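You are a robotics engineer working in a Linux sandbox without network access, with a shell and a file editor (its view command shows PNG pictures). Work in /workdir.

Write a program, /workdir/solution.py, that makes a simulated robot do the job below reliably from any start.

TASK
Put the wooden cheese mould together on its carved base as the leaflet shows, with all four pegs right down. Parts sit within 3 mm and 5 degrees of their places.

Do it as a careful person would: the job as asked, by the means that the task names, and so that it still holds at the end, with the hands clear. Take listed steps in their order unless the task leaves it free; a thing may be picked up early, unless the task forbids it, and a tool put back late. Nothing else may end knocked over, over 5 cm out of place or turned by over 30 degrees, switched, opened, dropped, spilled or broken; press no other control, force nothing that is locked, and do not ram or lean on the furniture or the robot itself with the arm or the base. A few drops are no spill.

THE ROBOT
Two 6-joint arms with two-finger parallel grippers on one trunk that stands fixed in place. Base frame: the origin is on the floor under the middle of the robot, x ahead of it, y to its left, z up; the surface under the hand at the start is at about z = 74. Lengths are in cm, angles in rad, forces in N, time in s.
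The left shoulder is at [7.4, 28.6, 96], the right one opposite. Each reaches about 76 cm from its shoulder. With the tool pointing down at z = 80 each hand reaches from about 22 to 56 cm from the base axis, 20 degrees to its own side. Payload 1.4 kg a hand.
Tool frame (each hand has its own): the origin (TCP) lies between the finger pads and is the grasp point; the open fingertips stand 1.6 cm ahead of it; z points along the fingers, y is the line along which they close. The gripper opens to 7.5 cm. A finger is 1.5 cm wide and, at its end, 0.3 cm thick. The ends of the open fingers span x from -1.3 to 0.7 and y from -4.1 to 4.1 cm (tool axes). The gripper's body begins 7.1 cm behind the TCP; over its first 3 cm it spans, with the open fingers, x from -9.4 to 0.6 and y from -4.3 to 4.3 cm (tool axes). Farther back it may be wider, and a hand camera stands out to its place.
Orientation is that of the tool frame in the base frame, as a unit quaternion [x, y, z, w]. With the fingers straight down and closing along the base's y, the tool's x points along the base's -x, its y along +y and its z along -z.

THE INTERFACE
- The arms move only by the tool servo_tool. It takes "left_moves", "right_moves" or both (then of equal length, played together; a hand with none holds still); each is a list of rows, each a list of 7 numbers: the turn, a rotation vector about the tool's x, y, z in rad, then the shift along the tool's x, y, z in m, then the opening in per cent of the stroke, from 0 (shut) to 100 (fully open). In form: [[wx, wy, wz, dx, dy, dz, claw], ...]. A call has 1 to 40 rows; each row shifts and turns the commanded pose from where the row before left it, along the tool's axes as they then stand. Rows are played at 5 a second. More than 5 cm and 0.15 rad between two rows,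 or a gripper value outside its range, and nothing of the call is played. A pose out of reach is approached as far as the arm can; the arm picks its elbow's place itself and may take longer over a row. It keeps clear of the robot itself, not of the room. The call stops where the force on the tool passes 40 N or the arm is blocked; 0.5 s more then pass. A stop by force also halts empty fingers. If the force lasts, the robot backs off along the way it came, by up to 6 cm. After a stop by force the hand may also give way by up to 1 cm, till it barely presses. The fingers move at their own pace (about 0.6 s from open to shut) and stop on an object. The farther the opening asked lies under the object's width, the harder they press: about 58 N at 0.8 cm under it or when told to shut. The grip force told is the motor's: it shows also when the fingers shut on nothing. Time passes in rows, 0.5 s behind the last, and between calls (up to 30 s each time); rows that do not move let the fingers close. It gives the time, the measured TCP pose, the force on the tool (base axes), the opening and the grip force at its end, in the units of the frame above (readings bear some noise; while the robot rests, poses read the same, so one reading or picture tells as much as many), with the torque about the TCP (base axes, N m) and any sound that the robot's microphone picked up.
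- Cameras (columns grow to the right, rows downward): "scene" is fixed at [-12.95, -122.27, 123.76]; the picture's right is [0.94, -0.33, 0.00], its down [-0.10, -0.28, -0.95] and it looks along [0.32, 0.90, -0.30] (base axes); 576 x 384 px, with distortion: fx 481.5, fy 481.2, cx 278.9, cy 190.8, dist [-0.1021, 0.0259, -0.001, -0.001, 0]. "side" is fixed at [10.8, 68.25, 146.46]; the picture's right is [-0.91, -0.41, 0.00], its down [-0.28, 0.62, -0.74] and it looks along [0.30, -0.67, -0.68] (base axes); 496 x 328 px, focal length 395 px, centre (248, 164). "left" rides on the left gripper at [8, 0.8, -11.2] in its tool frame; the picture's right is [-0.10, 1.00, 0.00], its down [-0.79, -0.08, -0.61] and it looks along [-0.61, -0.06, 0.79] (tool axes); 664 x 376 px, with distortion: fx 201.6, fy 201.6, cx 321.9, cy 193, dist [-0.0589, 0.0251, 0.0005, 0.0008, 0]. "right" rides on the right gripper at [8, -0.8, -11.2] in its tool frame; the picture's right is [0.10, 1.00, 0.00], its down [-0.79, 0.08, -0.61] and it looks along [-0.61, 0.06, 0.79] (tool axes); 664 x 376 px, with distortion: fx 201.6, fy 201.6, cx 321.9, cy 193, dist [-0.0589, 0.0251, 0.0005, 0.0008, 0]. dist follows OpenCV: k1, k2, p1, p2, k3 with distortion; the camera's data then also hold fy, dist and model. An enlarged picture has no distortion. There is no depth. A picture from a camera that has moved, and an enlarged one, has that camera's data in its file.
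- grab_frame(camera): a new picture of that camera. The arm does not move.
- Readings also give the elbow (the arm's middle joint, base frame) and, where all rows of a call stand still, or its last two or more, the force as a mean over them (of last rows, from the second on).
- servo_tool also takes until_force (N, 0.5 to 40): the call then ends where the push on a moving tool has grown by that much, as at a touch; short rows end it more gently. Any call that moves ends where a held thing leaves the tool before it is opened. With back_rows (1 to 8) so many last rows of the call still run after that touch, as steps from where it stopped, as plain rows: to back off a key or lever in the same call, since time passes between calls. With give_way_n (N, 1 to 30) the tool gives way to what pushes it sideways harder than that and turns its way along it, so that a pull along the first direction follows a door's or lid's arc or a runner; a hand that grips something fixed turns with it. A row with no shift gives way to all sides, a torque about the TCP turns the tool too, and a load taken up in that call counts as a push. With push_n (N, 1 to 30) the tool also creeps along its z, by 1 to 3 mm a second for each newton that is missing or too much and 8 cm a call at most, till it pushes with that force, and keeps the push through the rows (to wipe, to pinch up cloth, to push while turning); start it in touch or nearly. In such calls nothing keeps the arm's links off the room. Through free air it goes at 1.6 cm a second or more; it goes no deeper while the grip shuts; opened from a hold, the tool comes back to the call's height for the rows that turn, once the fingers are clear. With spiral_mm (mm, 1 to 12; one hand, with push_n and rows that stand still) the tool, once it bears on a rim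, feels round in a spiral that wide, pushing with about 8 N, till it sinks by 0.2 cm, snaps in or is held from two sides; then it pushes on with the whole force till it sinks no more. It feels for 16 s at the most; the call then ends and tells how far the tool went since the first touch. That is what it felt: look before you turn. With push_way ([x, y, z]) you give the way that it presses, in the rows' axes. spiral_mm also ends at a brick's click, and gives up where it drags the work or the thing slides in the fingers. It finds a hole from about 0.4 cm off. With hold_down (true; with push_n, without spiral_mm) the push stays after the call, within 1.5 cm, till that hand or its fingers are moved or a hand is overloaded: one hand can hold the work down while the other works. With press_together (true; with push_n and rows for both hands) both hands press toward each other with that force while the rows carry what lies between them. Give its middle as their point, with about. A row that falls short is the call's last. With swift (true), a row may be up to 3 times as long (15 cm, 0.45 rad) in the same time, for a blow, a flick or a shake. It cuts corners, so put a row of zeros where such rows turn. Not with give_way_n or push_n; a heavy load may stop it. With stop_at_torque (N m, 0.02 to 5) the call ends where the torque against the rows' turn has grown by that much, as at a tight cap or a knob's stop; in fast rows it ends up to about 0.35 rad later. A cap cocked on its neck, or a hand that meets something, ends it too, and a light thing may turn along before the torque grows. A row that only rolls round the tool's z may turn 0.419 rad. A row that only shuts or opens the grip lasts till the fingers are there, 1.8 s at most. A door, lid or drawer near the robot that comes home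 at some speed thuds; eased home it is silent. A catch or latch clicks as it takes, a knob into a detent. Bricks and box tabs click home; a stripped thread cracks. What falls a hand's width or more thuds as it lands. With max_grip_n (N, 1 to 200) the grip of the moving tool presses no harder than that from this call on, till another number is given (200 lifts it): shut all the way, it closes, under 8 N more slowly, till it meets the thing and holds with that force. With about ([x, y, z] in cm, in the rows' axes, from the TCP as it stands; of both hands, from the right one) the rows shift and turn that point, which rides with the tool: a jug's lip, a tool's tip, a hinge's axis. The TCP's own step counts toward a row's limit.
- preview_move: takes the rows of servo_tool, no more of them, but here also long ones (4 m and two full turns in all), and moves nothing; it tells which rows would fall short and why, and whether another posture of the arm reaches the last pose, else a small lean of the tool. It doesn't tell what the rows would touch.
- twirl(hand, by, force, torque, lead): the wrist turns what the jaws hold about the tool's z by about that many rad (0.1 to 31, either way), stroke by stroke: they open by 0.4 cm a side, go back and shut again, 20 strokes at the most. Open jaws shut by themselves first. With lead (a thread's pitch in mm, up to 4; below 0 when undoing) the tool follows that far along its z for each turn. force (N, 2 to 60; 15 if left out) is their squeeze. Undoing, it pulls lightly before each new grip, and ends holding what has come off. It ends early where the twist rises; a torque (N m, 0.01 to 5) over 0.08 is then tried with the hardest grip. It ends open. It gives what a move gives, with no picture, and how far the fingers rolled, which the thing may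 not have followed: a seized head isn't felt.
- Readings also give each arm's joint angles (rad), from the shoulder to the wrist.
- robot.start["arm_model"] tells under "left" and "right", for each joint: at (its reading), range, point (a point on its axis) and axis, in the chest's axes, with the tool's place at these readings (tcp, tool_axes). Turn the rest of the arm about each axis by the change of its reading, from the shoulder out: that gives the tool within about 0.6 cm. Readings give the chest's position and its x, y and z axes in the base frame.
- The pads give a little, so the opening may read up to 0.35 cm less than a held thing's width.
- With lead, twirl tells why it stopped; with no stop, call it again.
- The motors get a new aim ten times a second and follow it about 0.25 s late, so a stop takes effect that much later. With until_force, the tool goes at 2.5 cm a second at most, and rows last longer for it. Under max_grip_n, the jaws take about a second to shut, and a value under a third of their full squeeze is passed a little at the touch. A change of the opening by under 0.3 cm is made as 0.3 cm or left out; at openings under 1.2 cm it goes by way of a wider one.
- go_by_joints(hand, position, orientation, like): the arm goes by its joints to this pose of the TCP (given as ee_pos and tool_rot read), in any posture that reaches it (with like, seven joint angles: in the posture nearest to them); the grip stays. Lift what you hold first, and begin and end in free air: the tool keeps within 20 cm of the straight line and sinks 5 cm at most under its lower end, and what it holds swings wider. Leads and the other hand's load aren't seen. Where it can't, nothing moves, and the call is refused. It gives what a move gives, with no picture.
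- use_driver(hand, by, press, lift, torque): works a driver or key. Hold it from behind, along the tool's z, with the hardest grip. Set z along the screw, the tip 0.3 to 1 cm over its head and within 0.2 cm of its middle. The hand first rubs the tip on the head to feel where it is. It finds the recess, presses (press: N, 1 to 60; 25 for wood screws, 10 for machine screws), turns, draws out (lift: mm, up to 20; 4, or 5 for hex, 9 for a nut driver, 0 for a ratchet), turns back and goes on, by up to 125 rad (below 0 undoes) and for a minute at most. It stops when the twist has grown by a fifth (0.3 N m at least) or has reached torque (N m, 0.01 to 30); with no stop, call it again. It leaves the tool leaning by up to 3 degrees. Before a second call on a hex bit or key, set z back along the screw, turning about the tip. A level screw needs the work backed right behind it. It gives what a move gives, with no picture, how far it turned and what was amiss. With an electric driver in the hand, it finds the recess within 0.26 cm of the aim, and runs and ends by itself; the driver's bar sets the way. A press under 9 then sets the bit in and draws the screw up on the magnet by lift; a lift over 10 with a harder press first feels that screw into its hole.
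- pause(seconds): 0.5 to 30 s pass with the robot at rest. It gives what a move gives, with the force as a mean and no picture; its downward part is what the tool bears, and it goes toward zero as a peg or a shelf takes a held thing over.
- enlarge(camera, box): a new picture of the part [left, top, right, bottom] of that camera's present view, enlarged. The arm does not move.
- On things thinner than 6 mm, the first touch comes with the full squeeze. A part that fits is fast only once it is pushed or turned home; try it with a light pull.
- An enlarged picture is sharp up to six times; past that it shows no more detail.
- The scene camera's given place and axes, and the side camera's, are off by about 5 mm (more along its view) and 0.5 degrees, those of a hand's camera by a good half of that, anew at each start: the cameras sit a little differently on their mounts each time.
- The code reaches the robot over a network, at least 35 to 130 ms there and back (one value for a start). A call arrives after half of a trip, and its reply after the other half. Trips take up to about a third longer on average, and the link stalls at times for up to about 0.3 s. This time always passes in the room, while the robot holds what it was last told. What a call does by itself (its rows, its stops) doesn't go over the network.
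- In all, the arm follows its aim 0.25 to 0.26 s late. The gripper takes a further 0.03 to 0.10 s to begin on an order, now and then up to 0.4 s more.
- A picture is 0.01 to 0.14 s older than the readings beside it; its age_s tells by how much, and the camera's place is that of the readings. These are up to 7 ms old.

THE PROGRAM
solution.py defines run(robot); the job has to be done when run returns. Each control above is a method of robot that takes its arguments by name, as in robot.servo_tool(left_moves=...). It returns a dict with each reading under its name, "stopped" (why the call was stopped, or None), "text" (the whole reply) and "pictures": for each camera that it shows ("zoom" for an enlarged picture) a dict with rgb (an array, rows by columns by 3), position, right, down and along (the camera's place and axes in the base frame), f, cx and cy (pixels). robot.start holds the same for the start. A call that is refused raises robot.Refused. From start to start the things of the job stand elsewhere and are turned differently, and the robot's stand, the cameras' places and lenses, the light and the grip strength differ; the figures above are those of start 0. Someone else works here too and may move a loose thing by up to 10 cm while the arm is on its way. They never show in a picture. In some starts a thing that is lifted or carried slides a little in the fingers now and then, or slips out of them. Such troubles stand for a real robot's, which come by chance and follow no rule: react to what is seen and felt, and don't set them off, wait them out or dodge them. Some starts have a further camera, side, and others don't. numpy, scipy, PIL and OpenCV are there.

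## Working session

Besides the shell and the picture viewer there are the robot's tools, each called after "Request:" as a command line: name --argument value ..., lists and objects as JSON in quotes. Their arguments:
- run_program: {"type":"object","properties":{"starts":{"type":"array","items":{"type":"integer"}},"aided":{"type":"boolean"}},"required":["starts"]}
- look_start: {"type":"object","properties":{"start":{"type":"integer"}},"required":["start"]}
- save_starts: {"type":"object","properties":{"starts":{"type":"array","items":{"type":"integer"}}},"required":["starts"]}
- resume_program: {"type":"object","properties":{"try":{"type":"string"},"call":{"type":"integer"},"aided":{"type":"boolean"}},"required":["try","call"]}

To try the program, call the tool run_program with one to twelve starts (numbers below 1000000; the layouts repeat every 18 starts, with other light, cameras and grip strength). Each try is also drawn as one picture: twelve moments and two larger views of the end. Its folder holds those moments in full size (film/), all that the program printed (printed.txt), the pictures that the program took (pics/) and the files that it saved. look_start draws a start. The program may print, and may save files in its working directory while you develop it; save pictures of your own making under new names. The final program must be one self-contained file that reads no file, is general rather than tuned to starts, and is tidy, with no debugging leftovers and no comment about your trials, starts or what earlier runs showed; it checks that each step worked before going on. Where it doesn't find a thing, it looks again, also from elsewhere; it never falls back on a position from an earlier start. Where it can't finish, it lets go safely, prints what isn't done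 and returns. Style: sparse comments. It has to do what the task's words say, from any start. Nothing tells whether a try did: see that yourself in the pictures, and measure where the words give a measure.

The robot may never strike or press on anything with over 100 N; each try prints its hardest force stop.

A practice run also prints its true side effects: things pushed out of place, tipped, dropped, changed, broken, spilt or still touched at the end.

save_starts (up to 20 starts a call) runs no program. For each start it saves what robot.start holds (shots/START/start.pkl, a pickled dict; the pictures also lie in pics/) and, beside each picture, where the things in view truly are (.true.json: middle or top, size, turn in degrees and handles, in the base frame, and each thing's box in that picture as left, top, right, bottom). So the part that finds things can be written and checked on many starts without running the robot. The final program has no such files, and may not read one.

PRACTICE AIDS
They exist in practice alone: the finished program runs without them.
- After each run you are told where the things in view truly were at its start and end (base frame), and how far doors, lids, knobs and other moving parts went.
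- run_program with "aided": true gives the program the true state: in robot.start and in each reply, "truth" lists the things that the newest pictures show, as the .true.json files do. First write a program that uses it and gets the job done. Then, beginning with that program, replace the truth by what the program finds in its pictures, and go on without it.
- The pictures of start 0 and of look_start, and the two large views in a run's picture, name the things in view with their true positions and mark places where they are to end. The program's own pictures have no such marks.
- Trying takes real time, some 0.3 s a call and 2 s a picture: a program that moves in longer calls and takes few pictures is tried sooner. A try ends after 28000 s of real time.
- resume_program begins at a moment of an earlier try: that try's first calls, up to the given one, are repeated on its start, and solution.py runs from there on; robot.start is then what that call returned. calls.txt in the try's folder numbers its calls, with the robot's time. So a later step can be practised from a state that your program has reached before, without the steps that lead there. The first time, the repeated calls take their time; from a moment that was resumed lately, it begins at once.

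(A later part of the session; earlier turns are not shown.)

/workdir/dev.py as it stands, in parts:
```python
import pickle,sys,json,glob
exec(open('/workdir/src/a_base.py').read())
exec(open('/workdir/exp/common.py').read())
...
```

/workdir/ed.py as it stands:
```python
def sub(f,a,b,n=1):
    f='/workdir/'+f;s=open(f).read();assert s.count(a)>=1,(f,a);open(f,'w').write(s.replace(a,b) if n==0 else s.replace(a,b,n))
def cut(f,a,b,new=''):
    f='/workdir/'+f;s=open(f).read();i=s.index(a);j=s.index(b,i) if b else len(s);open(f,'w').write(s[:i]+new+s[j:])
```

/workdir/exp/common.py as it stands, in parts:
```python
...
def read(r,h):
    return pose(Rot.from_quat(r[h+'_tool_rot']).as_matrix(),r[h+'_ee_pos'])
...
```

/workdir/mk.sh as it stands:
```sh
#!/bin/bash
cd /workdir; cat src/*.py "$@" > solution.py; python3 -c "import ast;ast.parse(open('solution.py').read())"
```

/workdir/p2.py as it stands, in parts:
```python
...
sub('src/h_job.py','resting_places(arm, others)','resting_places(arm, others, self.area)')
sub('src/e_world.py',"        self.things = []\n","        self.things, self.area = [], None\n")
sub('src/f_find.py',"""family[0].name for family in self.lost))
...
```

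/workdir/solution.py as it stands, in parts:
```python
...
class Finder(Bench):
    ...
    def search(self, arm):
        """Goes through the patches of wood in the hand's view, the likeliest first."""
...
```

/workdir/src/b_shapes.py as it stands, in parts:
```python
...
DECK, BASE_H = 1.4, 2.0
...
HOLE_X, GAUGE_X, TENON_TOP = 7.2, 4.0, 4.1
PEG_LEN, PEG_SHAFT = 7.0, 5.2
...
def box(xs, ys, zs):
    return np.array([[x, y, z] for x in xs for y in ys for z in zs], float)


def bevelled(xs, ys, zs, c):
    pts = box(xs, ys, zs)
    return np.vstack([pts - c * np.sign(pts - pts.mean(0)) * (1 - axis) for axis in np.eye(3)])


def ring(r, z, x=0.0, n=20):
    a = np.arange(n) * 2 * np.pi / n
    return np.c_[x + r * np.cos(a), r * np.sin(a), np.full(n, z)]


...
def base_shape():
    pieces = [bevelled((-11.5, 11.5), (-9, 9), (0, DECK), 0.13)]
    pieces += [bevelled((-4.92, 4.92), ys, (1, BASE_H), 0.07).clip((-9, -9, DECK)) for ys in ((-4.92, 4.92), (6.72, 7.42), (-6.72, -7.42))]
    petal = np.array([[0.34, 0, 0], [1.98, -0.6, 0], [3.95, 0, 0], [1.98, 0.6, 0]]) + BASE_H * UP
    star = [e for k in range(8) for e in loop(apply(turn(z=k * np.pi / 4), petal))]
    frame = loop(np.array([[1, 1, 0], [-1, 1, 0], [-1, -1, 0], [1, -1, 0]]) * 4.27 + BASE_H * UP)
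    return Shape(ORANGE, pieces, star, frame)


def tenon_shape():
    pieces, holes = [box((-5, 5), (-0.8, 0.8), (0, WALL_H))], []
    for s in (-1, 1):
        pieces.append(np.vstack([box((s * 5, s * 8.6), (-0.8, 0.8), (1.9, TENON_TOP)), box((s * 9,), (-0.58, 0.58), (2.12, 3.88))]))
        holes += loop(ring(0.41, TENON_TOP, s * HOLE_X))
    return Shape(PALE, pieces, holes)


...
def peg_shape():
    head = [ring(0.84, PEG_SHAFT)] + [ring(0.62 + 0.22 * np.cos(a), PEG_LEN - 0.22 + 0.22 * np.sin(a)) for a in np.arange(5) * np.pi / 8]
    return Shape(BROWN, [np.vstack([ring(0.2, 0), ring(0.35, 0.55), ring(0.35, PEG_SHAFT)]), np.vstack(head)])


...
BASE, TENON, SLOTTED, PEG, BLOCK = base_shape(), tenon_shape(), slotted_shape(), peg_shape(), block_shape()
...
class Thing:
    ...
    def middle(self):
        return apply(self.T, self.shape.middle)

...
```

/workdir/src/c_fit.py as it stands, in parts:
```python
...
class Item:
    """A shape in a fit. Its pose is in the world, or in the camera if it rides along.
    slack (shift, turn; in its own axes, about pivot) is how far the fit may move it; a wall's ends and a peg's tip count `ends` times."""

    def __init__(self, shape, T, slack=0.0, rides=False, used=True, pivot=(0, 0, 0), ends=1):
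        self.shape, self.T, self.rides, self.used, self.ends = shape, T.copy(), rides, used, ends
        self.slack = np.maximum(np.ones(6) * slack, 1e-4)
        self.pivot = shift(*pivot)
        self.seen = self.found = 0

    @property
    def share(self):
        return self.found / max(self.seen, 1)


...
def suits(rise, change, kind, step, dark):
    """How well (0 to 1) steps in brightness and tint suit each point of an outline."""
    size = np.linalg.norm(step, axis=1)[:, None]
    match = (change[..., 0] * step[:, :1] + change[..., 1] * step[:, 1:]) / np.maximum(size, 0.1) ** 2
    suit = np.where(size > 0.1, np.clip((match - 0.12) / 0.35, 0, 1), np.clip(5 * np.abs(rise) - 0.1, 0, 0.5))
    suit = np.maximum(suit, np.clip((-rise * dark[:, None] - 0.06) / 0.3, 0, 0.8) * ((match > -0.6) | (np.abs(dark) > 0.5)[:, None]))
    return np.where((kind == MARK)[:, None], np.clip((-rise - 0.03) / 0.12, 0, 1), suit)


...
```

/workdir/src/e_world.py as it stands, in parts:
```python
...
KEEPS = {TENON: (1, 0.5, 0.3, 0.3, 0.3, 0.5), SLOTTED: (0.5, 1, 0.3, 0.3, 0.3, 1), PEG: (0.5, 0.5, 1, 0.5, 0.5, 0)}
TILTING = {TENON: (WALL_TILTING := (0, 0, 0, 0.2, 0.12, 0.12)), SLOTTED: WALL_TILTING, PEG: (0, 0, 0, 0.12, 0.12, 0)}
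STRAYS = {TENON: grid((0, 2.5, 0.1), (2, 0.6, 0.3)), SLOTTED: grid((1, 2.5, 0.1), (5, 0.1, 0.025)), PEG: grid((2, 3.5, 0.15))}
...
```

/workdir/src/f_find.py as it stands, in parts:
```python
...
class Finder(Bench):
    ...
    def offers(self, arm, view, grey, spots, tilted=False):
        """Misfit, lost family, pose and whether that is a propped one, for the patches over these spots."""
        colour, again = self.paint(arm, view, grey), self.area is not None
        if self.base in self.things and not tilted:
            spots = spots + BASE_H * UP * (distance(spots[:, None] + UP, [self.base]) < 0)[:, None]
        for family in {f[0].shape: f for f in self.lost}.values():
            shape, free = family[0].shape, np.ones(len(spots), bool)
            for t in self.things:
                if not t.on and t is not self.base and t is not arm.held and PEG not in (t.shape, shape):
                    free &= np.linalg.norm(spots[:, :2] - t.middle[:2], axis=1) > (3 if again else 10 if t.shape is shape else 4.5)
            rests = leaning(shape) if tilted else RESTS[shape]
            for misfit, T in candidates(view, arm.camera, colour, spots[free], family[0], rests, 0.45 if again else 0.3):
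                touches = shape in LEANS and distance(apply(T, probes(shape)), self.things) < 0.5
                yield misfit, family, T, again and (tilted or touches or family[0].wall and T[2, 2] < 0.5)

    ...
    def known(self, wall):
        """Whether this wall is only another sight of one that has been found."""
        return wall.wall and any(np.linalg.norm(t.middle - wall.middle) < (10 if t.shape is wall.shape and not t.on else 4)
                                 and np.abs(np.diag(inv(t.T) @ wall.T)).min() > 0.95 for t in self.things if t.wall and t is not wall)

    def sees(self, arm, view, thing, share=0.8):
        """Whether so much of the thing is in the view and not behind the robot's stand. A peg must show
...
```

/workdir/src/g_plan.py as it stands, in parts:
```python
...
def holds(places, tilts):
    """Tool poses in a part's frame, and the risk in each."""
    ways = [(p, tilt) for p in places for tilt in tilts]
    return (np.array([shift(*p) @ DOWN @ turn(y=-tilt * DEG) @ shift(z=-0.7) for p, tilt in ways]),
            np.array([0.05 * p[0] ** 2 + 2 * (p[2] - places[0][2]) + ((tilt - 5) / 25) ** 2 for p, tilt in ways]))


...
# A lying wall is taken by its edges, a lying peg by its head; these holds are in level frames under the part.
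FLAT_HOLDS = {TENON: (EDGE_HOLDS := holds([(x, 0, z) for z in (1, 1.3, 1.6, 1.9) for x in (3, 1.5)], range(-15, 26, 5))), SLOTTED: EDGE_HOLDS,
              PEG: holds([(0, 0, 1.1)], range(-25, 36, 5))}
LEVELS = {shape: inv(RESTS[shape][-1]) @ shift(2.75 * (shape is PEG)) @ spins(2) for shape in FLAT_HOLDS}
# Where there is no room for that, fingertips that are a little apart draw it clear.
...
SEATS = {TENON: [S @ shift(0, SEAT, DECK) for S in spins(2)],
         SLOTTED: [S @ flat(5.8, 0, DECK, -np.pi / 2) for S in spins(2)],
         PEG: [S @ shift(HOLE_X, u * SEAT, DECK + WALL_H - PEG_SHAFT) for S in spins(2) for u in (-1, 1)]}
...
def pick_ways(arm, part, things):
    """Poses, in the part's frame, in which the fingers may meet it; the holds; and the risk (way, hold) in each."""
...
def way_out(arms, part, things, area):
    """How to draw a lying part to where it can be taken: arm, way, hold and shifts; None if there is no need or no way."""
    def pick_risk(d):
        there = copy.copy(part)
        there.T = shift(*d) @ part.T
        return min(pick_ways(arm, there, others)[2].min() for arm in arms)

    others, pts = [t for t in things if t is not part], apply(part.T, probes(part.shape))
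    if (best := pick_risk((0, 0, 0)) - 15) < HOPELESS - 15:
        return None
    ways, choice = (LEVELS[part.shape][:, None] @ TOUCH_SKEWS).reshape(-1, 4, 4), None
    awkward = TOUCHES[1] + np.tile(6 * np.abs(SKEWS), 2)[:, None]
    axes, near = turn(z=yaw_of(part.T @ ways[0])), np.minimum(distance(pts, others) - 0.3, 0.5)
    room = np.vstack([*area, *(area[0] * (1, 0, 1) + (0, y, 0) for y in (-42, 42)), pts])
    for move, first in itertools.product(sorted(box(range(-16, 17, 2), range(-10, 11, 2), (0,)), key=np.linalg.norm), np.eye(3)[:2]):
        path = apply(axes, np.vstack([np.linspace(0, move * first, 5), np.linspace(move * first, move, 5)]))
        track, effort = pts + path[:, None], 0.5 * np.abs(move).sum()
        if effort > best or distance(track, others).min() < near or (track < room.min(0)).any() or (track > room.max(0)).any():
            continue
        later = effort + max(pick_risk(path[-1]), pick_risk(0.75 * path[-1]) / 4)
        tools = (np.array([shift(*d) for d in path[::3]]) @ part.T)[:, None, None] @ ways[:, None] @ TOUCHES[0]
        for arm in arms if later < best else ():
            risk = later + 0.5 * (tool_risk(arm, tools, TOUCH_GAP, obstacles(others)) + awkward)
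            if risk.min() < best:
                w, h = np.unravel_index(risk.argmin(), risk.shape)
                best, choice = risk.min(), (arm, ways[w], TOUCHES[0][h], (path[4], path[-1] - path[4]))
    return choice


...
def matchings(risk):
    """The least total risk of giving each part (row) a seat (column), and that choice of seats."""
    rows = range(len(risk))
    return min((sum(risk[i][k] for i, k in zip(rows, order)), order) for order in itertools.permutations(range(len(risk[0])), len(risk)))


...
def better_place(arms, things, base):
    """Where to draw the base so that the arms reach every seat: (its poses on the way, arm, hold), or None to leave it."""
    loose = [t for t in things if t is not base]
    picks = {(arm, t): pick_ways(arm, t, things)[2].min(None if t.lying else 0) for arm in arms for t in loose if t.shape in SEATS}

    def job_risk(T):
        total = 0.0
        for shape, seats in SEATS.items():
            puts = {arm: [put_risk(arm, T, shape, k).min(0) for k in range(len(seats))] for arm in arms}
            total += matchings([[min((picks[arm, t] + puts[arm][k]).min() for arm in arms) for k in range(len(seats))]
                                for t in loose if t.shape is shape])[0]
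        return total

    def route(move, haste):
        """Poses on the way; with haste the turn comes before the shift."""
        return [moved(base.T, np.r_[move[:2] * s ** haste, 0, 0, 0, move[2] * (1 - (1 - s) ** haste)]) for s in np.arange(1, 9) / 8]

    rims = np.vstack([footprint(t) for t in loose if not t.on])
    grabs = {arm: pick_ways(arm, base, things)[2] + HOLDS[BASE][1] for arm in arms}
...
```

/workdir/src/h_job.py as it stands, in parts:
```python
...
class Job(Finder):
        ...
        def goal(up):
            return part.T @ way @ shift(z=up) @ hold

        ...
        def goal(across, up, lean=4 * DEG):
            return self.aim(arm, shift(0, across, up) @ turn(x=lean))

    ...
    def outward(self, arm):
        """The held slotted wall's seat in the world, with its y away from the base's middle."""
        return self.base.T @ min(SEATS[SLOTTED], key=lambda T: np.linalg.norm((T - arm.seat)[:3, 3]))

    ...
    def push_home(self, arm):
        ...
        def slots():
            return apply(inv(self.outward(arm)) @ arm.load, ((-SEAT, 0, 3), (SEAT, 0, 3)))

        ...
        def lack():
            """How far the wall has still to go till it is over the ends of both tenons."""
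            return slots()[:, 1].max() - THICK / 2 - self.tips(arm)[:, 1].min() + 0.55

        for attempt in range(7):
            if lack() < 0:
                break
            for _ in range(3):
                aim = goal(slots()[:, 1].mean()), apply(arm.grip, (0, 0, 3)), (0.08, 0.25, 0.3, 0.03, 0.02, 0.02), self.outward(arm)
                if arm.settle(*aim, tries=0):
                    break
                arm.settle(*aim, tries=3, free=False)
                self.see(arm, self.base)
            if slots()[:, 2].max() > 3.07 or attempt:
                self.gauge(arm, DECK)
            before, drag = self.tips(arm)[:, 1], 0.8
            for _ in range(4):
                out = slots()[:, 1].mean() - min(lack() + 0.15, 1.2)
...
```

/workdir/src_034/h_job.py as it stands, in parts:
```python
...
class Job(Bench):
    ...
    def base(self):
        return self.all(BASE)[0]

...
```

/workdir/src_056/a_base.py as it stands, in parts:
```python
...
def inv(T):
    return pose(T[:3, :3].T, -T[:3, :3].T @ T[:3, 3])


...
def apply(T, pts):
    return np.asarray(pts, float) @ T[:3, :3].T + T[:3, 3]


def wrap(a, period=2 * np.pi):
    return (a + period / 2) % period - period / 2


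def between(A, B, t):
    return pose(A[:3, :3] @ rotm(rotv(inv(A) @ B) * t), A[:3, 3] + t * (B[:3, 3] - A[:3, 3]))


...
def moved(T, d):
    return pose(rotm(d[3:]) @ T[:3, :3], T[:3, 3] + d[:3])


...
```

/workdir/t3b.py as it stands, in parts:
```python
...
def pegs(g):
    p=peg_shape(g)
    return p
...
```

Request:
resume_program --try "060_start199" --call 445 --aided true

```text
start 199: the program ran to its end; ended at 821 s after 60 calls; force stops 0; side effects: none; picture: runs/061_start199/film.png
truly, at the start (base frame, cm): carved mould base middle [55.3, 11.1, 75.0], turned -59.0 degrees; tenon wall middle [35.4, 30.2, 77.0], turned -74.0 degrees; slotted wall middle [54.9, 43.1, 77.0], turned -102.0 degrees; tenon wall middle [37.2, -33.4, 77.0], turned 85.0 degrees; slotted wall middle [42.6, -11.5, 77.0], turned 75.0 degrees; mould peg middle [33.3, 11.3, 78.0], turned -69.0 degrees; mould peg middle [34.7, 7.6, 78.0], turned -69.0 degrees; mould peg middle [36.2, 3.9, 78.0], turned -69.0 degrees; mould peg middle [37.6, 0.2, 78.0], turned -69.0 degrees; peg block middle [35.5, 5.7, 75.6], turned -69.0 degrees
truly, at the end (base frame, cm): carved mould base middle [46.5, 10.9, 75.0], turned -71.0 degrees; tenon wall middle [51.9, 12.8, 78.4], turned -71.0 degrees; slotted wall middle [44.6, 16.4, 78.4], turned -71.0 degrees; tenon wall middle [41.0, 9.0, 78.4], turned -71.0 degrees; slotted wall middle [48.4, 5.4, 78.4], turned 109.0 degrees; mould peg middle [38.7, 15.8, 79.8], turned -119.0 degrees; mould peg middle [54.3, 6.0, 79.7], turned 20.0 degrees; mould peg middle [43.3, 2.3, 79.8], turned 48.0 degrees; mould peg middle [49.6, 19.6, 79.7], turned 140.0 degrees
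[] ['prop'] 57 p0.05 p0.06 p0.11 p0.15 s0.02 s0.02 t0.01 t0.10
```

```bash
cd /workdir && ./mk.sh && wc -l solution.py && awk 'length>130{print FILENAME": "FNR": "length}' src/*.py; python3 -m pyflakes solution.py 2>&1 | head; python3 - <<'E'
import re,ast,collections
s=open('/workdir/solution.py').read();t=ast.parse(s)
words=collections.Counter(re.findall(r'[A-Za-z_]\w*',s))
names=[n.name for n in ast.walk(t) if isinstance(n,(ast.FunctionDef,ast.ClassDef))]+[n.id for n in ast.walk(t) if isinstance(n,ast.Name) and isinstance(n.ctx,ast.Store)]
print(sorted({n for n in names if words[n]<2}))
print([l.strip() for l in s.splitlines() if re.search(r'\bopen\(|truth|pickle|print\(',l)])
E
head -5 solution.py; grep -n "^ *#" solution.py | cut -c1-150
```

```text
1990 solution.py
src/b_shapes.py: 64: 139
src/b_shapes.py: 74: 132
src/b_shapes.py: 86: 137
src/c_fit.py: 40: 138
src/c_fit.py: 148: 133
src/f_find.py: 123: 131
src/f_find.py: 169: 134
src/g_plan.py: 22: 142
src/g_plan.py: 135: 133
src/g_plan.py: 167: 137
src/g_plan.py: 205: 131
src/g_plan.py: 217: 132
src/h_job.py: 218: 132
python3.13: No module named pyflakes
['run', 'wrap']
['def footprint(thing):', 'rims = np.vstack([footprint(t) for t in loose if not t.on])', "print('Starting over from what is there:', trouble)", "print('Not done: ' + '; '.join(undone) if undone else 'The mould is put together.')"]
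import contextlib
import copy
import functools
import itertools

120:# ---------------------------------------------------------------- shapes (cm)
211:# A finger in the tool frame: height behind the TCP, back edge, thickness.
287:# ---------------------------------------------------------------- fitting shapes to pictures
540:# ---------------------------------------------------------------- one arm
546:# Per joint: how far the command must lead before it moves, and how much a small step scatters.
550:# How far a fit may move a held thing in the fingers.
753:# ---------------------------------------------------------------- keeping track of things
755:# Shifts and turns in a thing's own axes: its play in a seat, the same when it may have ridden up,
756:# and how much of a measured offset it keeps.
765:# Only its short edges tell where a lone wall is along its length, and how a peg hangs in the fingers.
933:# ---------------------------------------------------------------- finding things
943:# For the left hand: x, y, z, heading and tilt.
1172:# ---------------------------------------------------------------- planning
1188:# A standing wall may be taken askew: it rights itself between the closing fingers.
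1190:# A lying wall is taken by its edges, a lying peg by its head; these holds are in level frames under the part.
1194:# Where there is no room for that, fingertips that are a little apart draw it clear.
1199:# A wall's seat has its y pointing outward, a peg's its x.
1412:# ---------------------------------------------------------------- the job
```

```bash
cd /workdir && python3 - <<'E'
from ed import *
cut('src/a_base.py',"def wrap(a","def between")
sub('src/a_base.py',"import contextlib\n",'''"""Puts the wooden cheese mould together: tenon walls, slotted walls, then the four pegs.

Every part is measured by fitting its edges to the hand cameras' pictures, and each step is checked in the same way.
"""
import contextlib
''')
sub('src/b_shapes.py',"""    pieces += [bevelled((-4.92, 4.92), ys, (1, BASE_H), 0.07).clip((-9, -9, DECK)) for ys in ((-4.92, 4.92), (6.72, 7.42), (-6.72, -7.42))]
""","""    pieces += [bevelled((-4.92, 4.92), ys, (1, BASE_H), 0.07).clip((-9, -9, DECK))
               for ys in ((-4.92, 4.92), (6.72, 7.42), (-6.72, -7.42))]
""")
sub('src/b_shapes.py',"""box((s * 5, s * 8.6), (-0.8, 0.8), (1.9, TENON_TOP)), box(""","""box((s * 5, s * 8.6), (-0.8, 0.8), (1.9, TENON_TOP)),
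                                 box(""")
sub('src/b_shapes.py',"""    head = [ring(0.84, PEG_SHAFT)] + [ring(0.62 + 0.22 * np.cos(a), PEG_LEN - 0.22 + 0.22 * np.sin(a)) for a in np.arange(5) * np.pi / 8]
""","""    head = [ring(0.84, PEG_SHAFT)]
    head += [ring(0.62 + 0.22 * np.cos(a), PEG_LEN - 0.22 + 0.22 * np.sin(a)) for a in np.arange(5) * np.pi / 8]
""")
sub('src/c_fit.py',"may move it; a wall's ends","may move it;\n    a wall's ends")
sub('src/c_fit.py',"""    suit = np.maximum(suit, np.clip((-rise * dark[:, None] - 0.06) / 0.3, 0, 0.8) * ((match > -0.6) | (np.abs(dark) > 0.5)[:, None]))
""","""    darker = np.clip((-rise * dark[:, None] - 0.06) / 0.3, 0, 0.8)
    suit = np.maximum(suit, darker * ((match > -0.6) | (np.abs(dark) > 0.5)[:, None]))
""")
sub('src/f_find.py',"""                    free &= np.linalg.norm(spots[:, :2] - t.middle[:2], axis=1) > (3 if again else 10 if t.shape is shape else 4.5)
""","""                    apart = 3 if again else 10 if t.shape is shape else 4.5
                    free &= np.linalg.norm(spots[:, :2] - t.middle[:2], axis=1) > apart
""")
sub('src/f_find.py',"""        return wall.wall and any(np.linalg.norm(t.middle - wall.middle) < (10 if t.shape is wall.shape and not t.on else 4)
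                                 and np.abs(np.diag(inv(t.T) @ wall.T)).min() > 0.95 for t in self.things if t.wall and t is not wall)
""","""        return wall.wall and any(np.linalg.norm(t.middle - wall.middle) < (10 if t.shape is wall.shape and not t.on else 4)
                                 and np.abs(np.diag(inv(t.T) @ wall.T)).min() > 0.95
                                 for t in self.things if t.wall and t is not wall)
""")
sub('src/g_plan.py',"""FLAT_HOLDS = {TENON: (EDGE_HOLDS := holds([(x, 0, z) for z in (1, 1.3, 1.6, 1.9) for x in (3, 1.5)], range(-15, 26, 5))), SLOTTED: EDGE_HOLDS,
              PEG: holds([(0, 0, 1.1)], range(-25, 36, 5))}
""","""EDGE_HOLDS = holds([(x, 0, z) for z in (1, 1.3, 1.6, 1.9) for x in (3, 1.5)], range(-15, 26, 5))
FLAT_HOLDS = {TENON: EDGE_HOLDS, SLOTTED: EDGE_HOLDS, PEG: holds([(0, 0, 1.1)], range(-25, 36, 5))}
""")
sub('src/e_world.py',"TILTING = {TENON: (WALL_TILTING := (0, 0, 0, 0.2, 0.12, 0.12)), SLOTTED: WALL_TILTING, PEG","TILTING = {TENON: (0, 0, 0, 0.2, 0.12, 0.12), SLOTTED: (0, 0, 0, 0.2, 0.12, 0.12), PEG")
sub('src/g_plan.py',"""    for move, first in itertools.product(sorted(box(range(-16, 17, 2), range(-10, 11, 2), (0,)), key=np.linalg.norm), np.eye(3)[:2]):
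""","""    moves = sorted(box(range(-16, 17, 2), range(-10, 11, 2), (0,)), key=np.linalg.norm)
    for move, first in itertools.product(moves, np.eye(3)[:2]):
""")
sub('src/g_plan.py',"""    rows = range(len(risk))
    return min((sum(risk[i][k] for i, k in zip(rows, order)), order) for order in itertools.permutations(range(len(risk[0])), len(risk)))
""","""    orders = itertools.permutations(range(len(risk[0])), len(risk))
    return min((sum(row[k] for row, k in zip(risk, order)), order) for order in orders)
""")
sub('src/g_plan.py',"""    picks = {(arm, t): pick_ways(arm, t, things)[2].min(None if t.lying else 0) for arm in arms for t in loose if t.shape in SEATS}
""","""    picks = {(arm, t): pick_ways(arm, t, things)[2].min(None if t.lying else 0)
             for arm in arms for t in loose if t.shape in SEATS}
""")
sub('src/g_plan.py',"""        return [moved(base.T, np.r_[move[:2] * s ** haste, 0, 0, 0, move[2] * (1 - (1 - s) ** haste)]) for s in np.arange(1, 9) / 8]
""","""        return [moved(base.T, np.r_[move[:2] * s ** haste, 0, 0, 0, move[2] * (1 - (1 - s) ** haste)])
                for s in np.arange(1, 9) / 8]
""")
sub('src/h_job.py',"""                aim = goal(slots()[:, 1].mean()), apply(arm.grip, (0, 0, 3)), (0.08, 0.25, 0.3, 0.03, 0.02, 0.02), self.outward(arm)
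""","""                aim = (goal(slots()[:, 1].mean()), apply(arm.grip, (0, 0, 3)), (0.08, 0.25, 0.3, 0.03, 0.02, 0.02),
                       self.outward(arm))
""")
E
grep -n "wrap(" exp/devlog.py | head -3 | cut -c1-120; grep -q "^def wrap(" exp/devlog.py || sed -i '1i def wrap(a,period=2*np.pi): return (a+period/2)%period-period/2' exp/devlog.py; ./mk.sh && awk 'length>130{print FILENAME": "FNR": "length}' src/*.py; python3 -c "
import importlib.util as u;s=u.spec_from_file_location('s','solution.py');m=u.module_from_spec(s);s.loader.exec_module(m);print('ok')"; rm -rf src_061; cp -r src src_061; cp solution.py pure_061.py; md5sum solution.py
```

```text
64:    if abs(wrap(yaw_of(B)-yaw_of(anchor.T)))>1.57: B=B@turn(z=np.pi)
108:            u=min(c,key=lambda u:np.linalg.norm(u['centre']-t.middle));log('FOUND',t.name,t.middle,'true-est',u['cen
ok
132cc3442b5257a5ae6fc4df0ac29c72  solution.py
```

Request:
run_program --starts '[70,71,72,73,74,75]'

```text
start 70: the program ran to its end; ended at 655 s after 392 calls; force stops 0; side effects: none; picture: runs/062_start70/film.png
truly, at the start (base frame, cm): carved mould base middle [42.4, 6.2, 75.0], turned -52.0 degrees; tenon wall middle [30.3, 30.5, 77.0], turned -167.0 degrees; slotted wall middle [49.8, 26.2, 77.0], turned 72.0 degrees; tenon wall middle [22.4, -9.4, 77.0], turned 82.0 degrees; slotted wall middle [37.4, -23.3, 77.0], turned 126.0 degrees; mould peg middle [22.5, 17.3, 78.0], turned -99.0 degrees; mould peg middle [21.8, 13.3, 78.0], turned -99.0 degrees; mould peg middle [21.2, 9.4, 78.0], turned -99.0 degrees; mould peg middle [20.6, 5.4, 78.0], turned -99.0 degrees; peg block middle [21.5, 11.4, 75.6], turned -99.0 degrees; leaflet middle [69.7, -2.5, 87.3], turned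 -90.0 degrees
truly, at the end (base frame, cm): carved mould base middle [42.3, 6.1, 75.0], turned -52.0 degrees; tenon wall middle [46.9, 9.6, 78.4], turned 129.0 degrees; slotted wall middle [38.6, 10.6, 78.4], turned 128.0 degrees; tenon wall middle [37.7, 2.5, 78.4], turned -52.0 degrees; slotted wall middle [46.0, 1.5, 78.4], turned 129.0 degrees; mould peg middle [51.3, 4.0, 79.8], turned -157.0 degrees; mould peg middle [42.4, 15.2, 79.8], turned -142.0 degrees; mould peg middle [42.2, -3.1, 79.8], turned 25.0 degrees; mould peg middle [33.3, 8.1, 79.8], turned -141.0 degrees; peg block middle [21.6, 11.3, 75.6], turned -99.0 degrees
The mould is put together.

start 71: the program ran to its end; ended at 651 s after 404 calls; force stops 0; side effects: none; picture: runs/062_start71/film.png
truly, at the start (base frame, cm): carved mould base middle [48.4, -5.3, 75.0], turned -79.0 degrees; tenon wall middle [33.5, 13.5, 77.0], turned -16.0 degrees; slotted wall middle [43.6, 21.0, 77.0], turned -90.0 degrees; tenon wall middle [27.5, -36.2, 77.0], turned 96.0 degrees; slotted wall middle [53.3, -32.5, 77.0], turned -168.0 degrees; mould peg middle [28.3, -5.8, 78.0], turned -74.0 degrees; mould peg middle [29.4, -9.6, 78.0], turned -74.0 degrees; mould peg middle [30.5, -13.5, 78.0], turned -74.0 degrees; mould peg middle [31.5, -17.3, 78.0], turned -74.0 degrees; peg block middle [29.9, -11.6, 75.6], turned -74.0 degrees
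truly, at the end (base frame, cm): carved mould base middle [48.2, -5.4, 75.0], turned -79.0 degrees; tenon wall middle [42.5, -6.5, 78.4], turned 101.0 degrees; slotted wall middle [47.1, 0.4, 78.4], turned -79.0 degrees; tenon wall middle [53.9, -4.3, 78.4], turned 100.0 degrees; slotted wall middle [49.3, -11.2, 78.4], turned -79.0 degrees; mould peg middle [43.8, -13.5, 79.7], turned 86.0 degrees; mould peg middle [55.2, -11.4, 79.7], turned 11.0 degrees; mould peg middle [41.1, 0.5, 79.7], turned -80.0 degrees; mould peg middle [52.6, 2.7, 79.8], turned -35.0 degrees; peg block middle [30.1, -11.4, 75.6], turned -75.0 degrees
The mould is put together.

start 72: the program ran to its end; ended at 713 s after 417 calls; force stops 0; side effects: none; picture: runs/062_start72/film.png
truly, at the start (base frame, cm): carved mould base middle [41.7, -7.4, 75.0], turned 173.0 degrees; tenon wall middle [23.1, 23.0, 77.0], turned -56.0 degrees; slotted wall middle [44.5, 29.7, 77.0], turned 178.0 degrees; tenon wall middle [30.8, -44.8, 77.0], turned -21.0 degrees; slotted wall middle [33.1, -26.1, 77.0], turned -121.0 degrees; mould peg middle [21.9, -0.7, 78.0], turned -89.0 degrees; mould peg middle [22.0, -4.7, 78.0], turned -89.0 degrees; mould peg middle [22.1, -8.7, 78.0], turned -89.0 degrees; mould peg middle [22.1, -12.7, 78.0], turned -89.0 degrees; peg block middle [22.0, -6.7, 75.6], turned -89.0 degrees; leaflet middle [67.3, -5.7, 87.3], turned -92.0 degrees
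truly, at the end (base frame, cm): carved mould base middle [41.5, -8.3, 75.0], turned 174.0 degrees; tenon wall middle [42.1, -2.5, 78.4], turned 173.0 degrees; slotted wall middle [35.7, -7.6, 78.4], turned 173.0 degrees; tenon wall middle [40.8, -14.0, 78.4], turned -6.0 degrees; slotted wall middle [47.3, -9.0, 78.4], turned -7.0 degrees; mould peg middle [47.9, -14.9, 79.7], turned 9.0 degrees; mould peg middle [35.0, -1.7, 79.8], turned -82.0 degrees; mould peg middle [33.7, -13.3, 79.8], turned -81.0 degrees; mould peg middle [49.2, -3.4, 79.8], turned -111.0 degrees; peg block middle [22.2, -6.6, 75.6], turned -88.0 degrees
The mould is put together.

start 73: the program ran to its end; ended at 928 s after 558 calls; force stops 0; side effects: none; picture: runs/062_start73/film.png
truly, at the start (base frame, cm): carved mould base middle [55.3, 11.1, 75.0], turned -59.0 degrees; tenon wall middle [35.4, 30.2, 77.0], turned -74.0 degrees; slotted wall middle [54.9, 43.1, 77.0], turned -102.0 degrees; tenon wall middle [37.2, -33.4, 77.0], turned 85.0 degrees; slotted wall middle [42.6, -11.5, 77.0], turned 75.0 degrees; mould peg middle [33.3, 11.3, 78.0], turned -69.0 degrees; mould peg middle [34.7, 7.6, 78.0], turned -69.0 degrees; mould peg middle [36.2, 3.9, 78.0], turned -69.0 degrees; mould peg middle [37.6, 0.2, 78.0], turned -69.0 degrees; peg block middle [35.5, 5.7, 75.6], turned -69.0 degrees
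truly, at the end (base frame, cm): carved mould base middle [47.2, 8.9, 75.0], turned -71.0 degrees; tenon wall middle [52.7, 10.7, 78.4], turned -71.0 degrees; slotted wall middle [45.4, 14.4, 78.4], turned -71.0 degrees; tenon wall middle [41.8, 7.0, 78.4], turned -72.0 degrees; slotted wall middle [49.1, 3.3, 78.4], turned 109.0 degrees; mould peg middle [50.4, 17.5, 79.7], turned -161.0 degrees; mould peg middle [44.0, 0.2, 79.7], turned 63.0 degrees; mould peg middle [55.0, 3.9, 79.8], turned 19.0 degrees; mould peg middle [39.5, 13.8, 79.8], turned -72.0 degrees
Starting over from what is there: a tenon wall slipped out of the right hand
The mould is put together.

start 74: the program ran to its end; ended at 808 s after 480 calls; force stops 0; side effects: none; picture: runs/062_start74/film.png
truly, at the start (base frame, cm): carved mould base middle [57.3, 6.7, 75.0], turned 6.0 degrees; tenon wall middle [47.2, 29.8, 77.0], turned 80.0 degrees; slotted wall middle [61.6, 24.2, 77.0], turned 67.0 degrees; tenon wall middle [37.6, -24.1, 77.0], turned 103.0 degrees; slotted wall middle [51.0, -22.2, 77.0], turned 100.0 degrees; mould peg middle [36.5, 19.1, 78.0], turned -88.0 degrees; mould peg middle [36.7, 15.1, 78.0], turned -88.0 degrees; mould peg middle [36.8, 11.1, 78.0], turned -88.0 degrees; mould peg middle [36.9, 7.1, 78.0], turned -88.0 degrees; peg block middle [36.7, 13.1, 75.6], turned -88.0 degrees
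truly, at the end (base frame, cm): carved mould base middle [51.2, 1.9, 75.0], turned -30.0 degrees; tenon wall middle [54.0, 7.0, 78.4], turned -30.0 degrees; slotted wall middle [46.1, 4.8, 78.4], turned -30.0 degrees; tenon wall middle [48.3, -3.1, 78.4], turned 150.0 degrees; slotted wall middle [56.3, -1.0, 78.4], turned 150.0 degrees; mould peg middle [60.2, 3.4, 79.8], turned -15.0 degrees; mould peg middle [54.5, -6.7, 79.9], turned -90.0 degrees; mould peg middle [47.8, 10.5, 79.8], turned -1.0 degrees; mould peg middle [42.1, 0.4, 79.8], turned 15.0 degrees; peg block middle [36.8, 13.0, 75.6], turned -89.0 degrees
Starting over from what is there: the base is not where it was
The mould is put together.

start 75: the program ran to its end; ended at 691 s after 439 calls; force stops 0; side effects: none; picture: runs/062_start75/film.png
truly, at the start (base frame, cm): carved mould base middle [44.2, -3.0, 75.0], turned 127.0 degrees; tenon wall middle [19.0, 22.0, 77.0], turned -92.0 degrees; slotted wall middle [26.9, 25.9, 77.0], turned 29.0 degrees; tenon wall middle [24.4, -29.3, 77.0], turned -89.0 degrees; slotted wall middle [42.1, -29.3, 77.0], turned 70.0 degrees; mould peg middle [22.8, -3.6, 78.0], turned -92.0 degrees; mould peg middle [22.7, -7.6, 78.0], turned -92.0 degrees; mould peg middle [22.6, -11.6, 78.0], turned -92.0 degrees; mould peg middle [22.5, -15.6, 78.0], turned -92.0 degrees; peg block middle [22.6, -9.6, 75.6], turned -92.0 degrees; leaflet middle [72.4, -15.8, 87.3], turned -93.0 degrees
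truly, at the end (base frame, cm): carved mould base middle [44.2, -3.0, 75.0], turned 127.0 degrees; tenon wall middle [48.7, 0.5, 78.4], turned -53.0 degrees; slotted wall middle [40.6, 1.7, 78.4], turned 127.0 degrees; tenon wall middle [39.5, -6.4, 78.4], turned 127.0 degrees; slotted wall middle [47.6, -7.7, 78.4], turned 127.0 degrees; mould peg middle [43.8, -12.2, 79.8], turned 82.0 degrees; mould peg middle [44.4, 6.3, 79.8], turned -142.0 degrees; mould peg middle [35.2, -0.7, 79.8], turned -112.0 degrees; mould peg middle [53.0, -5.2, 79.7], turned -157.0 degrees; peg block middle [22.8, -9.4, 75.6], turned -91.0 degrees
The mould is put together.
```

```bash
cd /workdir && ls runs/062_start74 runs/062_start74/film; cat runs/062_start74/printed.txt | head
```

```text
runs/062_start74:
calls.txt
film
film.png
pics
printed.txt
solution.py

runs/062_start74/film:
00_0s.png
01_45s.png
02_68s.png
03_104s.png
04_135s.png
05_194s.png
06_244s.png
07_348s.png
08_442s.png
09_610s.png
10_714s.png
11_808s.png
Starting over from what is there: the base is not where it was
The mould is put together.
```

View /workdir/runs/062_start74/film.png

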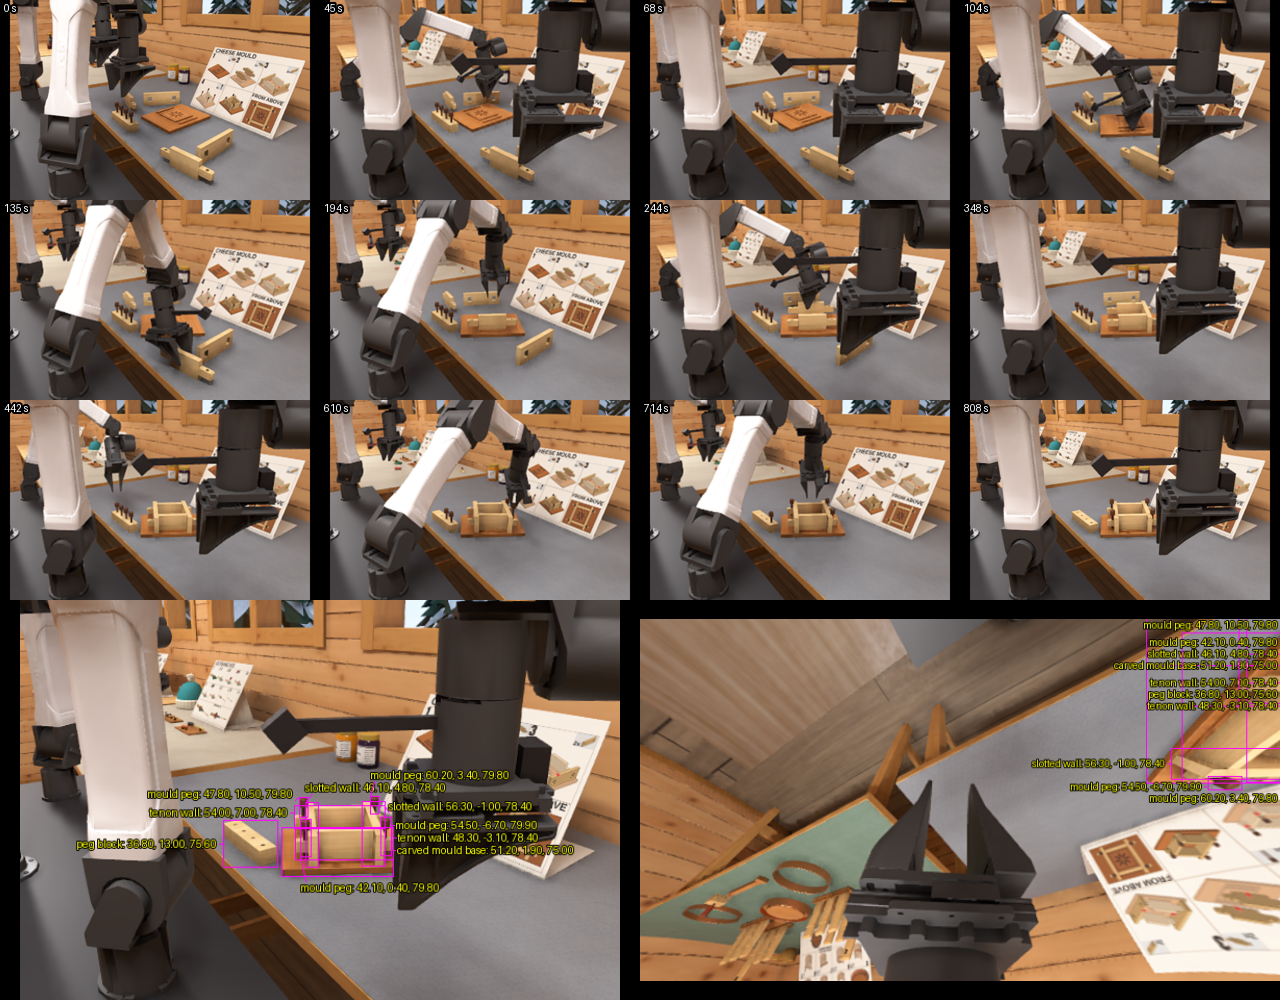

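Request:
run_program --starts '[76,77,78,79,80,81,82,83]'

```text
start 76: the program ran to its end; ended at 1028 s after 582 calls; force stops 0; side effects: none; picture: runs/063_start76/film.png
truly, at the start (base frame, cm): carved mould base middle [58.2, 0.9, 75.0], turned -105.0 degrees; tenon wall middle [43.9, 23.8, 77.0], turned 172.0 degrees; slotted wall middle [61.8, 24.4, 77.0], turned 132.0 degrees; tenon wall middle [44.6, -36.7, 77.0], turned 102.0 degrees; slotted wall middle [51.7, -27.2, 77.0], turned -167.0 degrees; mould peg middle [41.4, 0.4, 78.0], turned -110.0 degrees; mould peg middle [40.0, -3.4, 78.0], turned -110.0 degrees; mould peg middle [38.7, -7.2, 78.0], turned -110.0 degrees; mould peg middle [37.4, -10.9, 78.0], turned -110.0 degrees; peg block middle [39.4, -5.3, 75.6], turned -110.0 degrees
truly, at the end (base frame, cm): carved mould base middle [52.0, -4.8, 75.0], turned -104.0 degrees; tenon wall middle [46.4, -3.4, 78.4], turned 76.0 degrees; slotted wall middle [53.4, 0.9, 78.4], turned 76.0 degrees; tenon wall middle [57.6, -6.2, 78.4], turned -104.0 degrees; slotted wall middle [50.6, -10.4, 78.4], turned -104.0 degrees; mould peg middle [55.9, -13.2, 79.7], turned -134.0 degrees; mould peg middle [44.6, -10.3, 79.8], turned -104.0 degrees; mould peg middle [48.1, 3.6, 79.7], turned -30.0 degrees; mould peg middle [59.4, 0.7, 79.8], turned -149.0 degrees
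Starting over from what is there: a tenon wall slipped out of the right hand
The mould is put together.

start 77: the program ran to its end; ended at 702 s after 460 calls; force stops 0; side effects: none; picture: runs/063_start77/film.png
truly, at the start (base frame, cm): carved mould base middle [51.1, -12.7, 75.0], turned 90.0 degrees; tenon wall middle [30.8, 13.5, 77.0], turned 45.0 degrees; slotted wall middle [45.2, 16.9, 77.0], turned -149.0 degrees; tenon wall middle [50.0, -28.6, 77.0], turned 1.0 degrees; slotted wall middle [49.0, -36.4, 77.0], turned 64.0 degrees; mould peg middle [26.2, -10.3, 78.0], turned -74.0 degrees; mould peg middle [27.2, -14.1, 78.0], turned -74.0 degrees; mould peg middle [28.3, -18.0, 78.0], turned -74.0 degrees; mould peg middle [29.4, -21.8, 78.0], turned -74.0 degrees; peg block middle [27.8, -16.0, 75.6], turned -74.0 degrees
truly, at the end (base frame, cm): carved mould base middle [51.1, -12.7, 75.0], turned 90.0 degrees; tenon wall middle [45.3, -12.7, 78.4], turned 91.0 degrees; slotted wall middle [51.1, -6.7, 78.4], turned -90.0 degrees; tenon wall middle [57.0, -12.6, 78.4], turned 90.0 degrees; slotted wall middle [51.2, -18.5, 78.4], turned 91.0 degrees; mould peg middle [45.5, -19.9, 79.7], turned 77.0 degrees; mould peg middle [57.0, -19.8, 79.8], turned -134.0 degrees; mould peg middle [56.9, -5.5, 79.8], turned -165.0 degrees; mould peg middle [45.3, -5.6, 79.7], turned -75.0 degrees; peg block middle [28.1, -15.9, 75.6], turned -74.0 degrees
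The mould is put together.

start 78: the program ran to its end; ended at 757 s after 481 calls; force stops 0; side effects: none; picture: runs/063_start78/film.png
truly, at the start (base frame, cm): carved mould base middle [51.8, 0.1, 75.0], turned 165.0 degrees; tenon wall middle [47.5, 23.2, 77.0], turned -1.0 degrees; slotted wall middle [46.0, 33.8, 77.0], turned 90.0 degrees; tenon wall middle [43.9, -25.5, 77.0], turned -145.0 degrees; slotted wall middle [52.4, -41.0, 77.0], turned -135.0 degrees; mould peg middle [30.0, -5.7, 78.0], turned -84.0 degrees; mould peg middle [30.5, -9.7, 78.0], turned -84.0 degrees; mould peg middle [30.9, -13.7, 78.0], turned -84.0 degrees; mould peg middle [31.3, -17.6, 78.0], turned -84.0 degrees; peg block middle [30.7, -11.7, 75.6], turned -84.0 degrees
truly, at the end (base frame, cm): carved mould base middle [47.6, -2.4, 75.0], turned 143.0 degrees; tenon wall middle [51.1, 2.3, 78.4], turned -37.0 degrees; slotted wall middle [42.9, 1.2, 78.4], turned 143.0 degrees; tenon wall middle [44.1, -7.0, 78.4], turned 143.0 degrees; slotted wall middle [52.3, -6.0, 78.4], turned -37.0 degrees; mould peg middle [45.4, 6.6, 79.8], turned -38.0 degrees; mould peg middle [56.8, -2.1, 79.8], turned -112.0 degrees; mould peg middle [49.8, -11.3, 79.9], turned 112.0 degrees; mould peg middle [38.3, -2.7, 79.7], turned -37.0 degrees; peg block middle [30.9, -11.6, 75.6], turned -84.0 degrees
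Starting over from what is there: a slotted wall slipped out of the left hand
The mould is put together.

start 79: the program ran to its end; ended at 736 s after 453 calls; force stops 0; side effects: none; picture: runs/063_start79/film.png
truly, at the start (base frame, cm): carved mould base middle [46.7, 3.7, 75.0], turned -170.0 degrees; tenon wall middle [32.6, 25.5, 77.0], turned -100.0 degrees; slotted wall middle [48.6, 30.5, 77.0], turned 163.0 degrees; tenon wall middle [31.6, -22.5, 77.0], turned -24.0 degrees; slotted wall middle [53.0, -20.9, 77.0], turned -142.0 degrees; mould peg middle [28.7, 9.8, 78.0], turned -94.0 degrees; mould peg middle [28.4, 5.8, 78.0], turned -94.0 degrees; mould peg middle [28.1, 1.9, 78.0], turned -94.0 degrees; mould peg middle [27.8, -2.1, 78.0], turned -94.0 degrees; peg block middle [28.3, 3.8, 75.6], turned -94.0 degrees
truly, at the end (base frame, cm): carved mould base middle [46.8, 3.5, 75.0], turned -170.0 degrees; tenon wall middle [45.7, 9.2, 78.4], turned -170.0 degrees; slotted wall middle [52.5, 4.6, 78.4], turned 10.0 degrees; tenon wall middle [47.8, -2.2, 78.4], turned 10.0 degrees; slotted wall middle [41.0, 2.5, 78.4], turned 10.0 degrees; mould peg middle [40.7, -3.4, 79.8], turned 54.0 degrees; mould peg middle [38.6, 7.9, 79.7], turned 39.0 degrees; mould peg middle [52.7, 10.5, 79.8], turned -50.0 degrees; mould peg middle [54.8, -0.9, 79.7], turned -169.0 degrees
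The mould is put together.

start 80: the program ran to its end; ended at 615 s after 382 calls; force stops 0; side effects: none; picture: runs/063_start80/film.png
truly, at the start (base frame, cm): carved mould base middle [37.5, 7.3, 75.0], turned -174.0 degrees; tenon wall middle [29.8, 34.5, 77.0], turned 104.0 degrees; slotted wall middle [23.0, 28.7, 77.0], turned -177.0 degrees; tenon wall middle [35.1, -12.0, 77.0], turned -2.0 degrees; slotted wall middle [27.0, -24.9, 77.0], turned 43.0 degrees; mould peg middle [18.8, 5.6, 78.0], turned -78.0 degrees; mould peg middle [19.6, 1.7, 78.0], turned -78.0 degrees; mould peg middle [20.5, -2.2, 78.0], turned -78.0 degrees; mould peg middle [21.4, -6.2, 78.0], turned -78.0 degrees; peg block middle [20.1, -0.3, 75.6], turned -78.0 degrees; leaflet middle [64.1, 1.9, 87.3], turned -86.0 degrees
truly, at the end (base frame, cm): carved mould base middle [37.5, 7.3, 75.0], turned -174.0 degrees; tenon wall middle [36.9, 13.0, 78.4], turned -174.0 degrees; slotted wall middle [43.3, 7.9, 78.4], turned -174.0 degrees; tenon wall middle [38.1, 1.5, 78.4], turned 6.0 degrees; slotted wall middle [31.7, 6.7, 78.4], turned -174.0 degrees; mould peg middle [45.2, 2.3, 79.8], turned 141.0 degrees; mould peg middle [44.0, 13.8, 79.8], turned 157.0 degrees; mould peg middle [29.7, 12.3, 79.8], turned -70.0 degrees; mould peg middle [31.0, 0.7, 79.8], turned -55.0 degrees
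The mould is put together.

start 81: the program ran to its end; ended at 1111 s after 634 calls; force stops 0; side effects: none; picture: runs/063_start81/film.png
truly, at the start (base frame, cm): carved mould base middle [56.8, 7.3, 75.0], turned 16.0 degrees; tenon wall middle [40.5, 35.2, 77.0], turned -72.0 degrees; slotted wall middle [62.1, 35.8, 77.0], turned 48.0 degrees; tenon wall middle [40.4, -18.4, 77.0], turned 96.0 degrees; slotted wall middle [52.7, -17.7, 77.0], turned 19.0 degrees; mould peg middle [37.9, 18.9, 78.0], turned -89.0 degrees; mould peg middle [38.0, 14.9, 78.0], turned -89.0 degrees; mould peg middle [38.1, 10.9, 78.0], turned -89.0 degrees; mould peg middle [38.2, 6.9, 78.0], turned -89.0 degrees; peg block middle [38.0, 12.9, 75.6], turned -89.0 degrees
truly, at the end (base frame, cm): carved mould base middle [51.1, 3.6, 75.0], turned 77.0 degrees; tenon wall middle [45.5, 4.9, 78.4], turned -103.0 degrees; slotted wall middle [49.9, -2.1, 78.4], turned 77.0 degrees; tenon wall middle [56.8, 2.4, 78.4], turned 78.0 degrees; slotted wall middle [52.4, 9.3, 78.4], turned 77.0 degrees; mould peg middle [58.3, 9.4, 79.8], turned -42.0 degrees; mould peg middle [47.1, 11.9, 79.8], turned -118.0 degrees; mould peg middle [55.2, -4.7, 79.8], turned -58.0 degrees; mould peg middle [43.9, -2.1, 79.8], turned 2.0 degrees; peg block middle [38.1, 12.8, 75.6], turned -89.0 degrees
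Starting over from what is there: a tenon wall slipped out of the left hand
Starting over from what is there: a slotted wall slipped out of the left hand
Starting over from what is there: a slotted wall slipped out of the right hand
The mould is put together.

start 82: the program ran to its end; ended at 858 s after 522 calls; force stops 0; side effects: none; picture: runs/063_start82/film.png
truly, at the start (base frame, cm): carved mould base middle [58.5, -2.3, 75.0], turned -111.0 degrees; tenon wall middle [41.7, 24.9, 77.0], turned -100.0 degrees; slotted wall middle [49.1, 35.7, 77.0], turned 162.0 degrees; tenon wall middle [42.7, -26.8, 77.0], turned 47.0 degrees; slotted wall middle [59.5, -29.0, 77.0], turned 29.0 degrees; mould peg middle [34.7, 9.6, 78.0], turned -86.0 degrees; mould peg middle [34.9, 5.6, 78.0], turned -86.0 degrees; mould peg middle [35.2, 1.6, 78.0], turned -86.0 degrees; mould peg middle [35.5, -2.4, 78.0], turned -86.0 degrees; peg block middle [35.1, 3.6, 75.6], turned -86.0 degrees
truly, at the end (base frame, cm): carved mould base middle [49.2, -2.4, 75.0], turned -99.0 degrees; tenon wall middle [43.5, -1.5, 78.4], turned 82.0 degrees; slotted wall middle [50.1, 3.5, 78.4], turned 82.0 degrees; tenon wall middle [55.0, -3.2, 78.4], turned 82.0 degrees; slotted wall middle [48.4, -8.1, 78.4], turned 82.0 degrees; mould peg middle [56.0, 3.9, 79.7], turned -39.0 degrees; mould peg middle [44.5, 5.6, 79.7], turned -144.0 degrees; mould peg middle [42.4, -8.5, 79.8], turned 51.0 degrees; mould peg middle [53.9, -10.3, 79.7], turned -8.0 degrees
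Starting over from what is there: a tenon wall slipped out of the left hand
The mould is put together.

start 83: the program ran to its end; ended at 705 s after 427 calls; force stops 0; side effects: none; picture: runs/063_start83/film.png
truly, at the start (base frame, cm): carved mould base middle [38.9, 9.6, 75.0], turned 169.0 degrees; tenon wall middle [25.4, 34.3, 77.0], turned 153.0 degrees; slotted wall middle [44.0, 35.3, 77.0], turned -125.0 degrees; tenon wall middle [21.1, -18.8, 77.0], turned 96.0 degrees; slotted wall middle [29.6, -15.9, 77.0], turned 170.0 degrees; mould peg middle [20.1, 15.6, 78.0], turned -88.0 degrees; mould peg middle [20.3, 11.6, 78.0], turned -88.0 degrees; mould peg middle [20.5, 7.6, 78.0], turned -88.0 degrees; mould peg middle [20.6, 3.6, 78.0], turned -88.0 degrees; peg block middle [20.4, 9.6, 75.6], turned -88.0 degrees; leaflet middle [67.1, 23.4, 87.3], turned -96.0 degrees
truly, at the end (base frame, cm): carved mould base middle [38.8, 8.8, 75.0], turned 169.0 degrees; tenon wall middle [39.9, 14.5, 78.4], turned 169.0 degrees; slotted wall middle [44.5, 7.6, 78.4], turned -11.0 degrees; tenon wall middle [37.7, 3.1, 78.4], turned -11.0 degrees; slotted wall middle [33.1, 9.9, 78.4], turned 169.0 degrees; mould peg middle [44.7, 1.8, 79.7], turned 125.0 degrees; mould peg middle [46.9, 13.1, 79.8], turned 155.0 degrees; mould peg middle [32.8, 15.8, 79.7], turned -102.0 degrees; mould peg middle [30.7, 4.4, 79.8], turned -85.0 degrees; peg block middle [20.4, 9.6, 75.6], turned -88.0 degrees
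The mould is put together.
```

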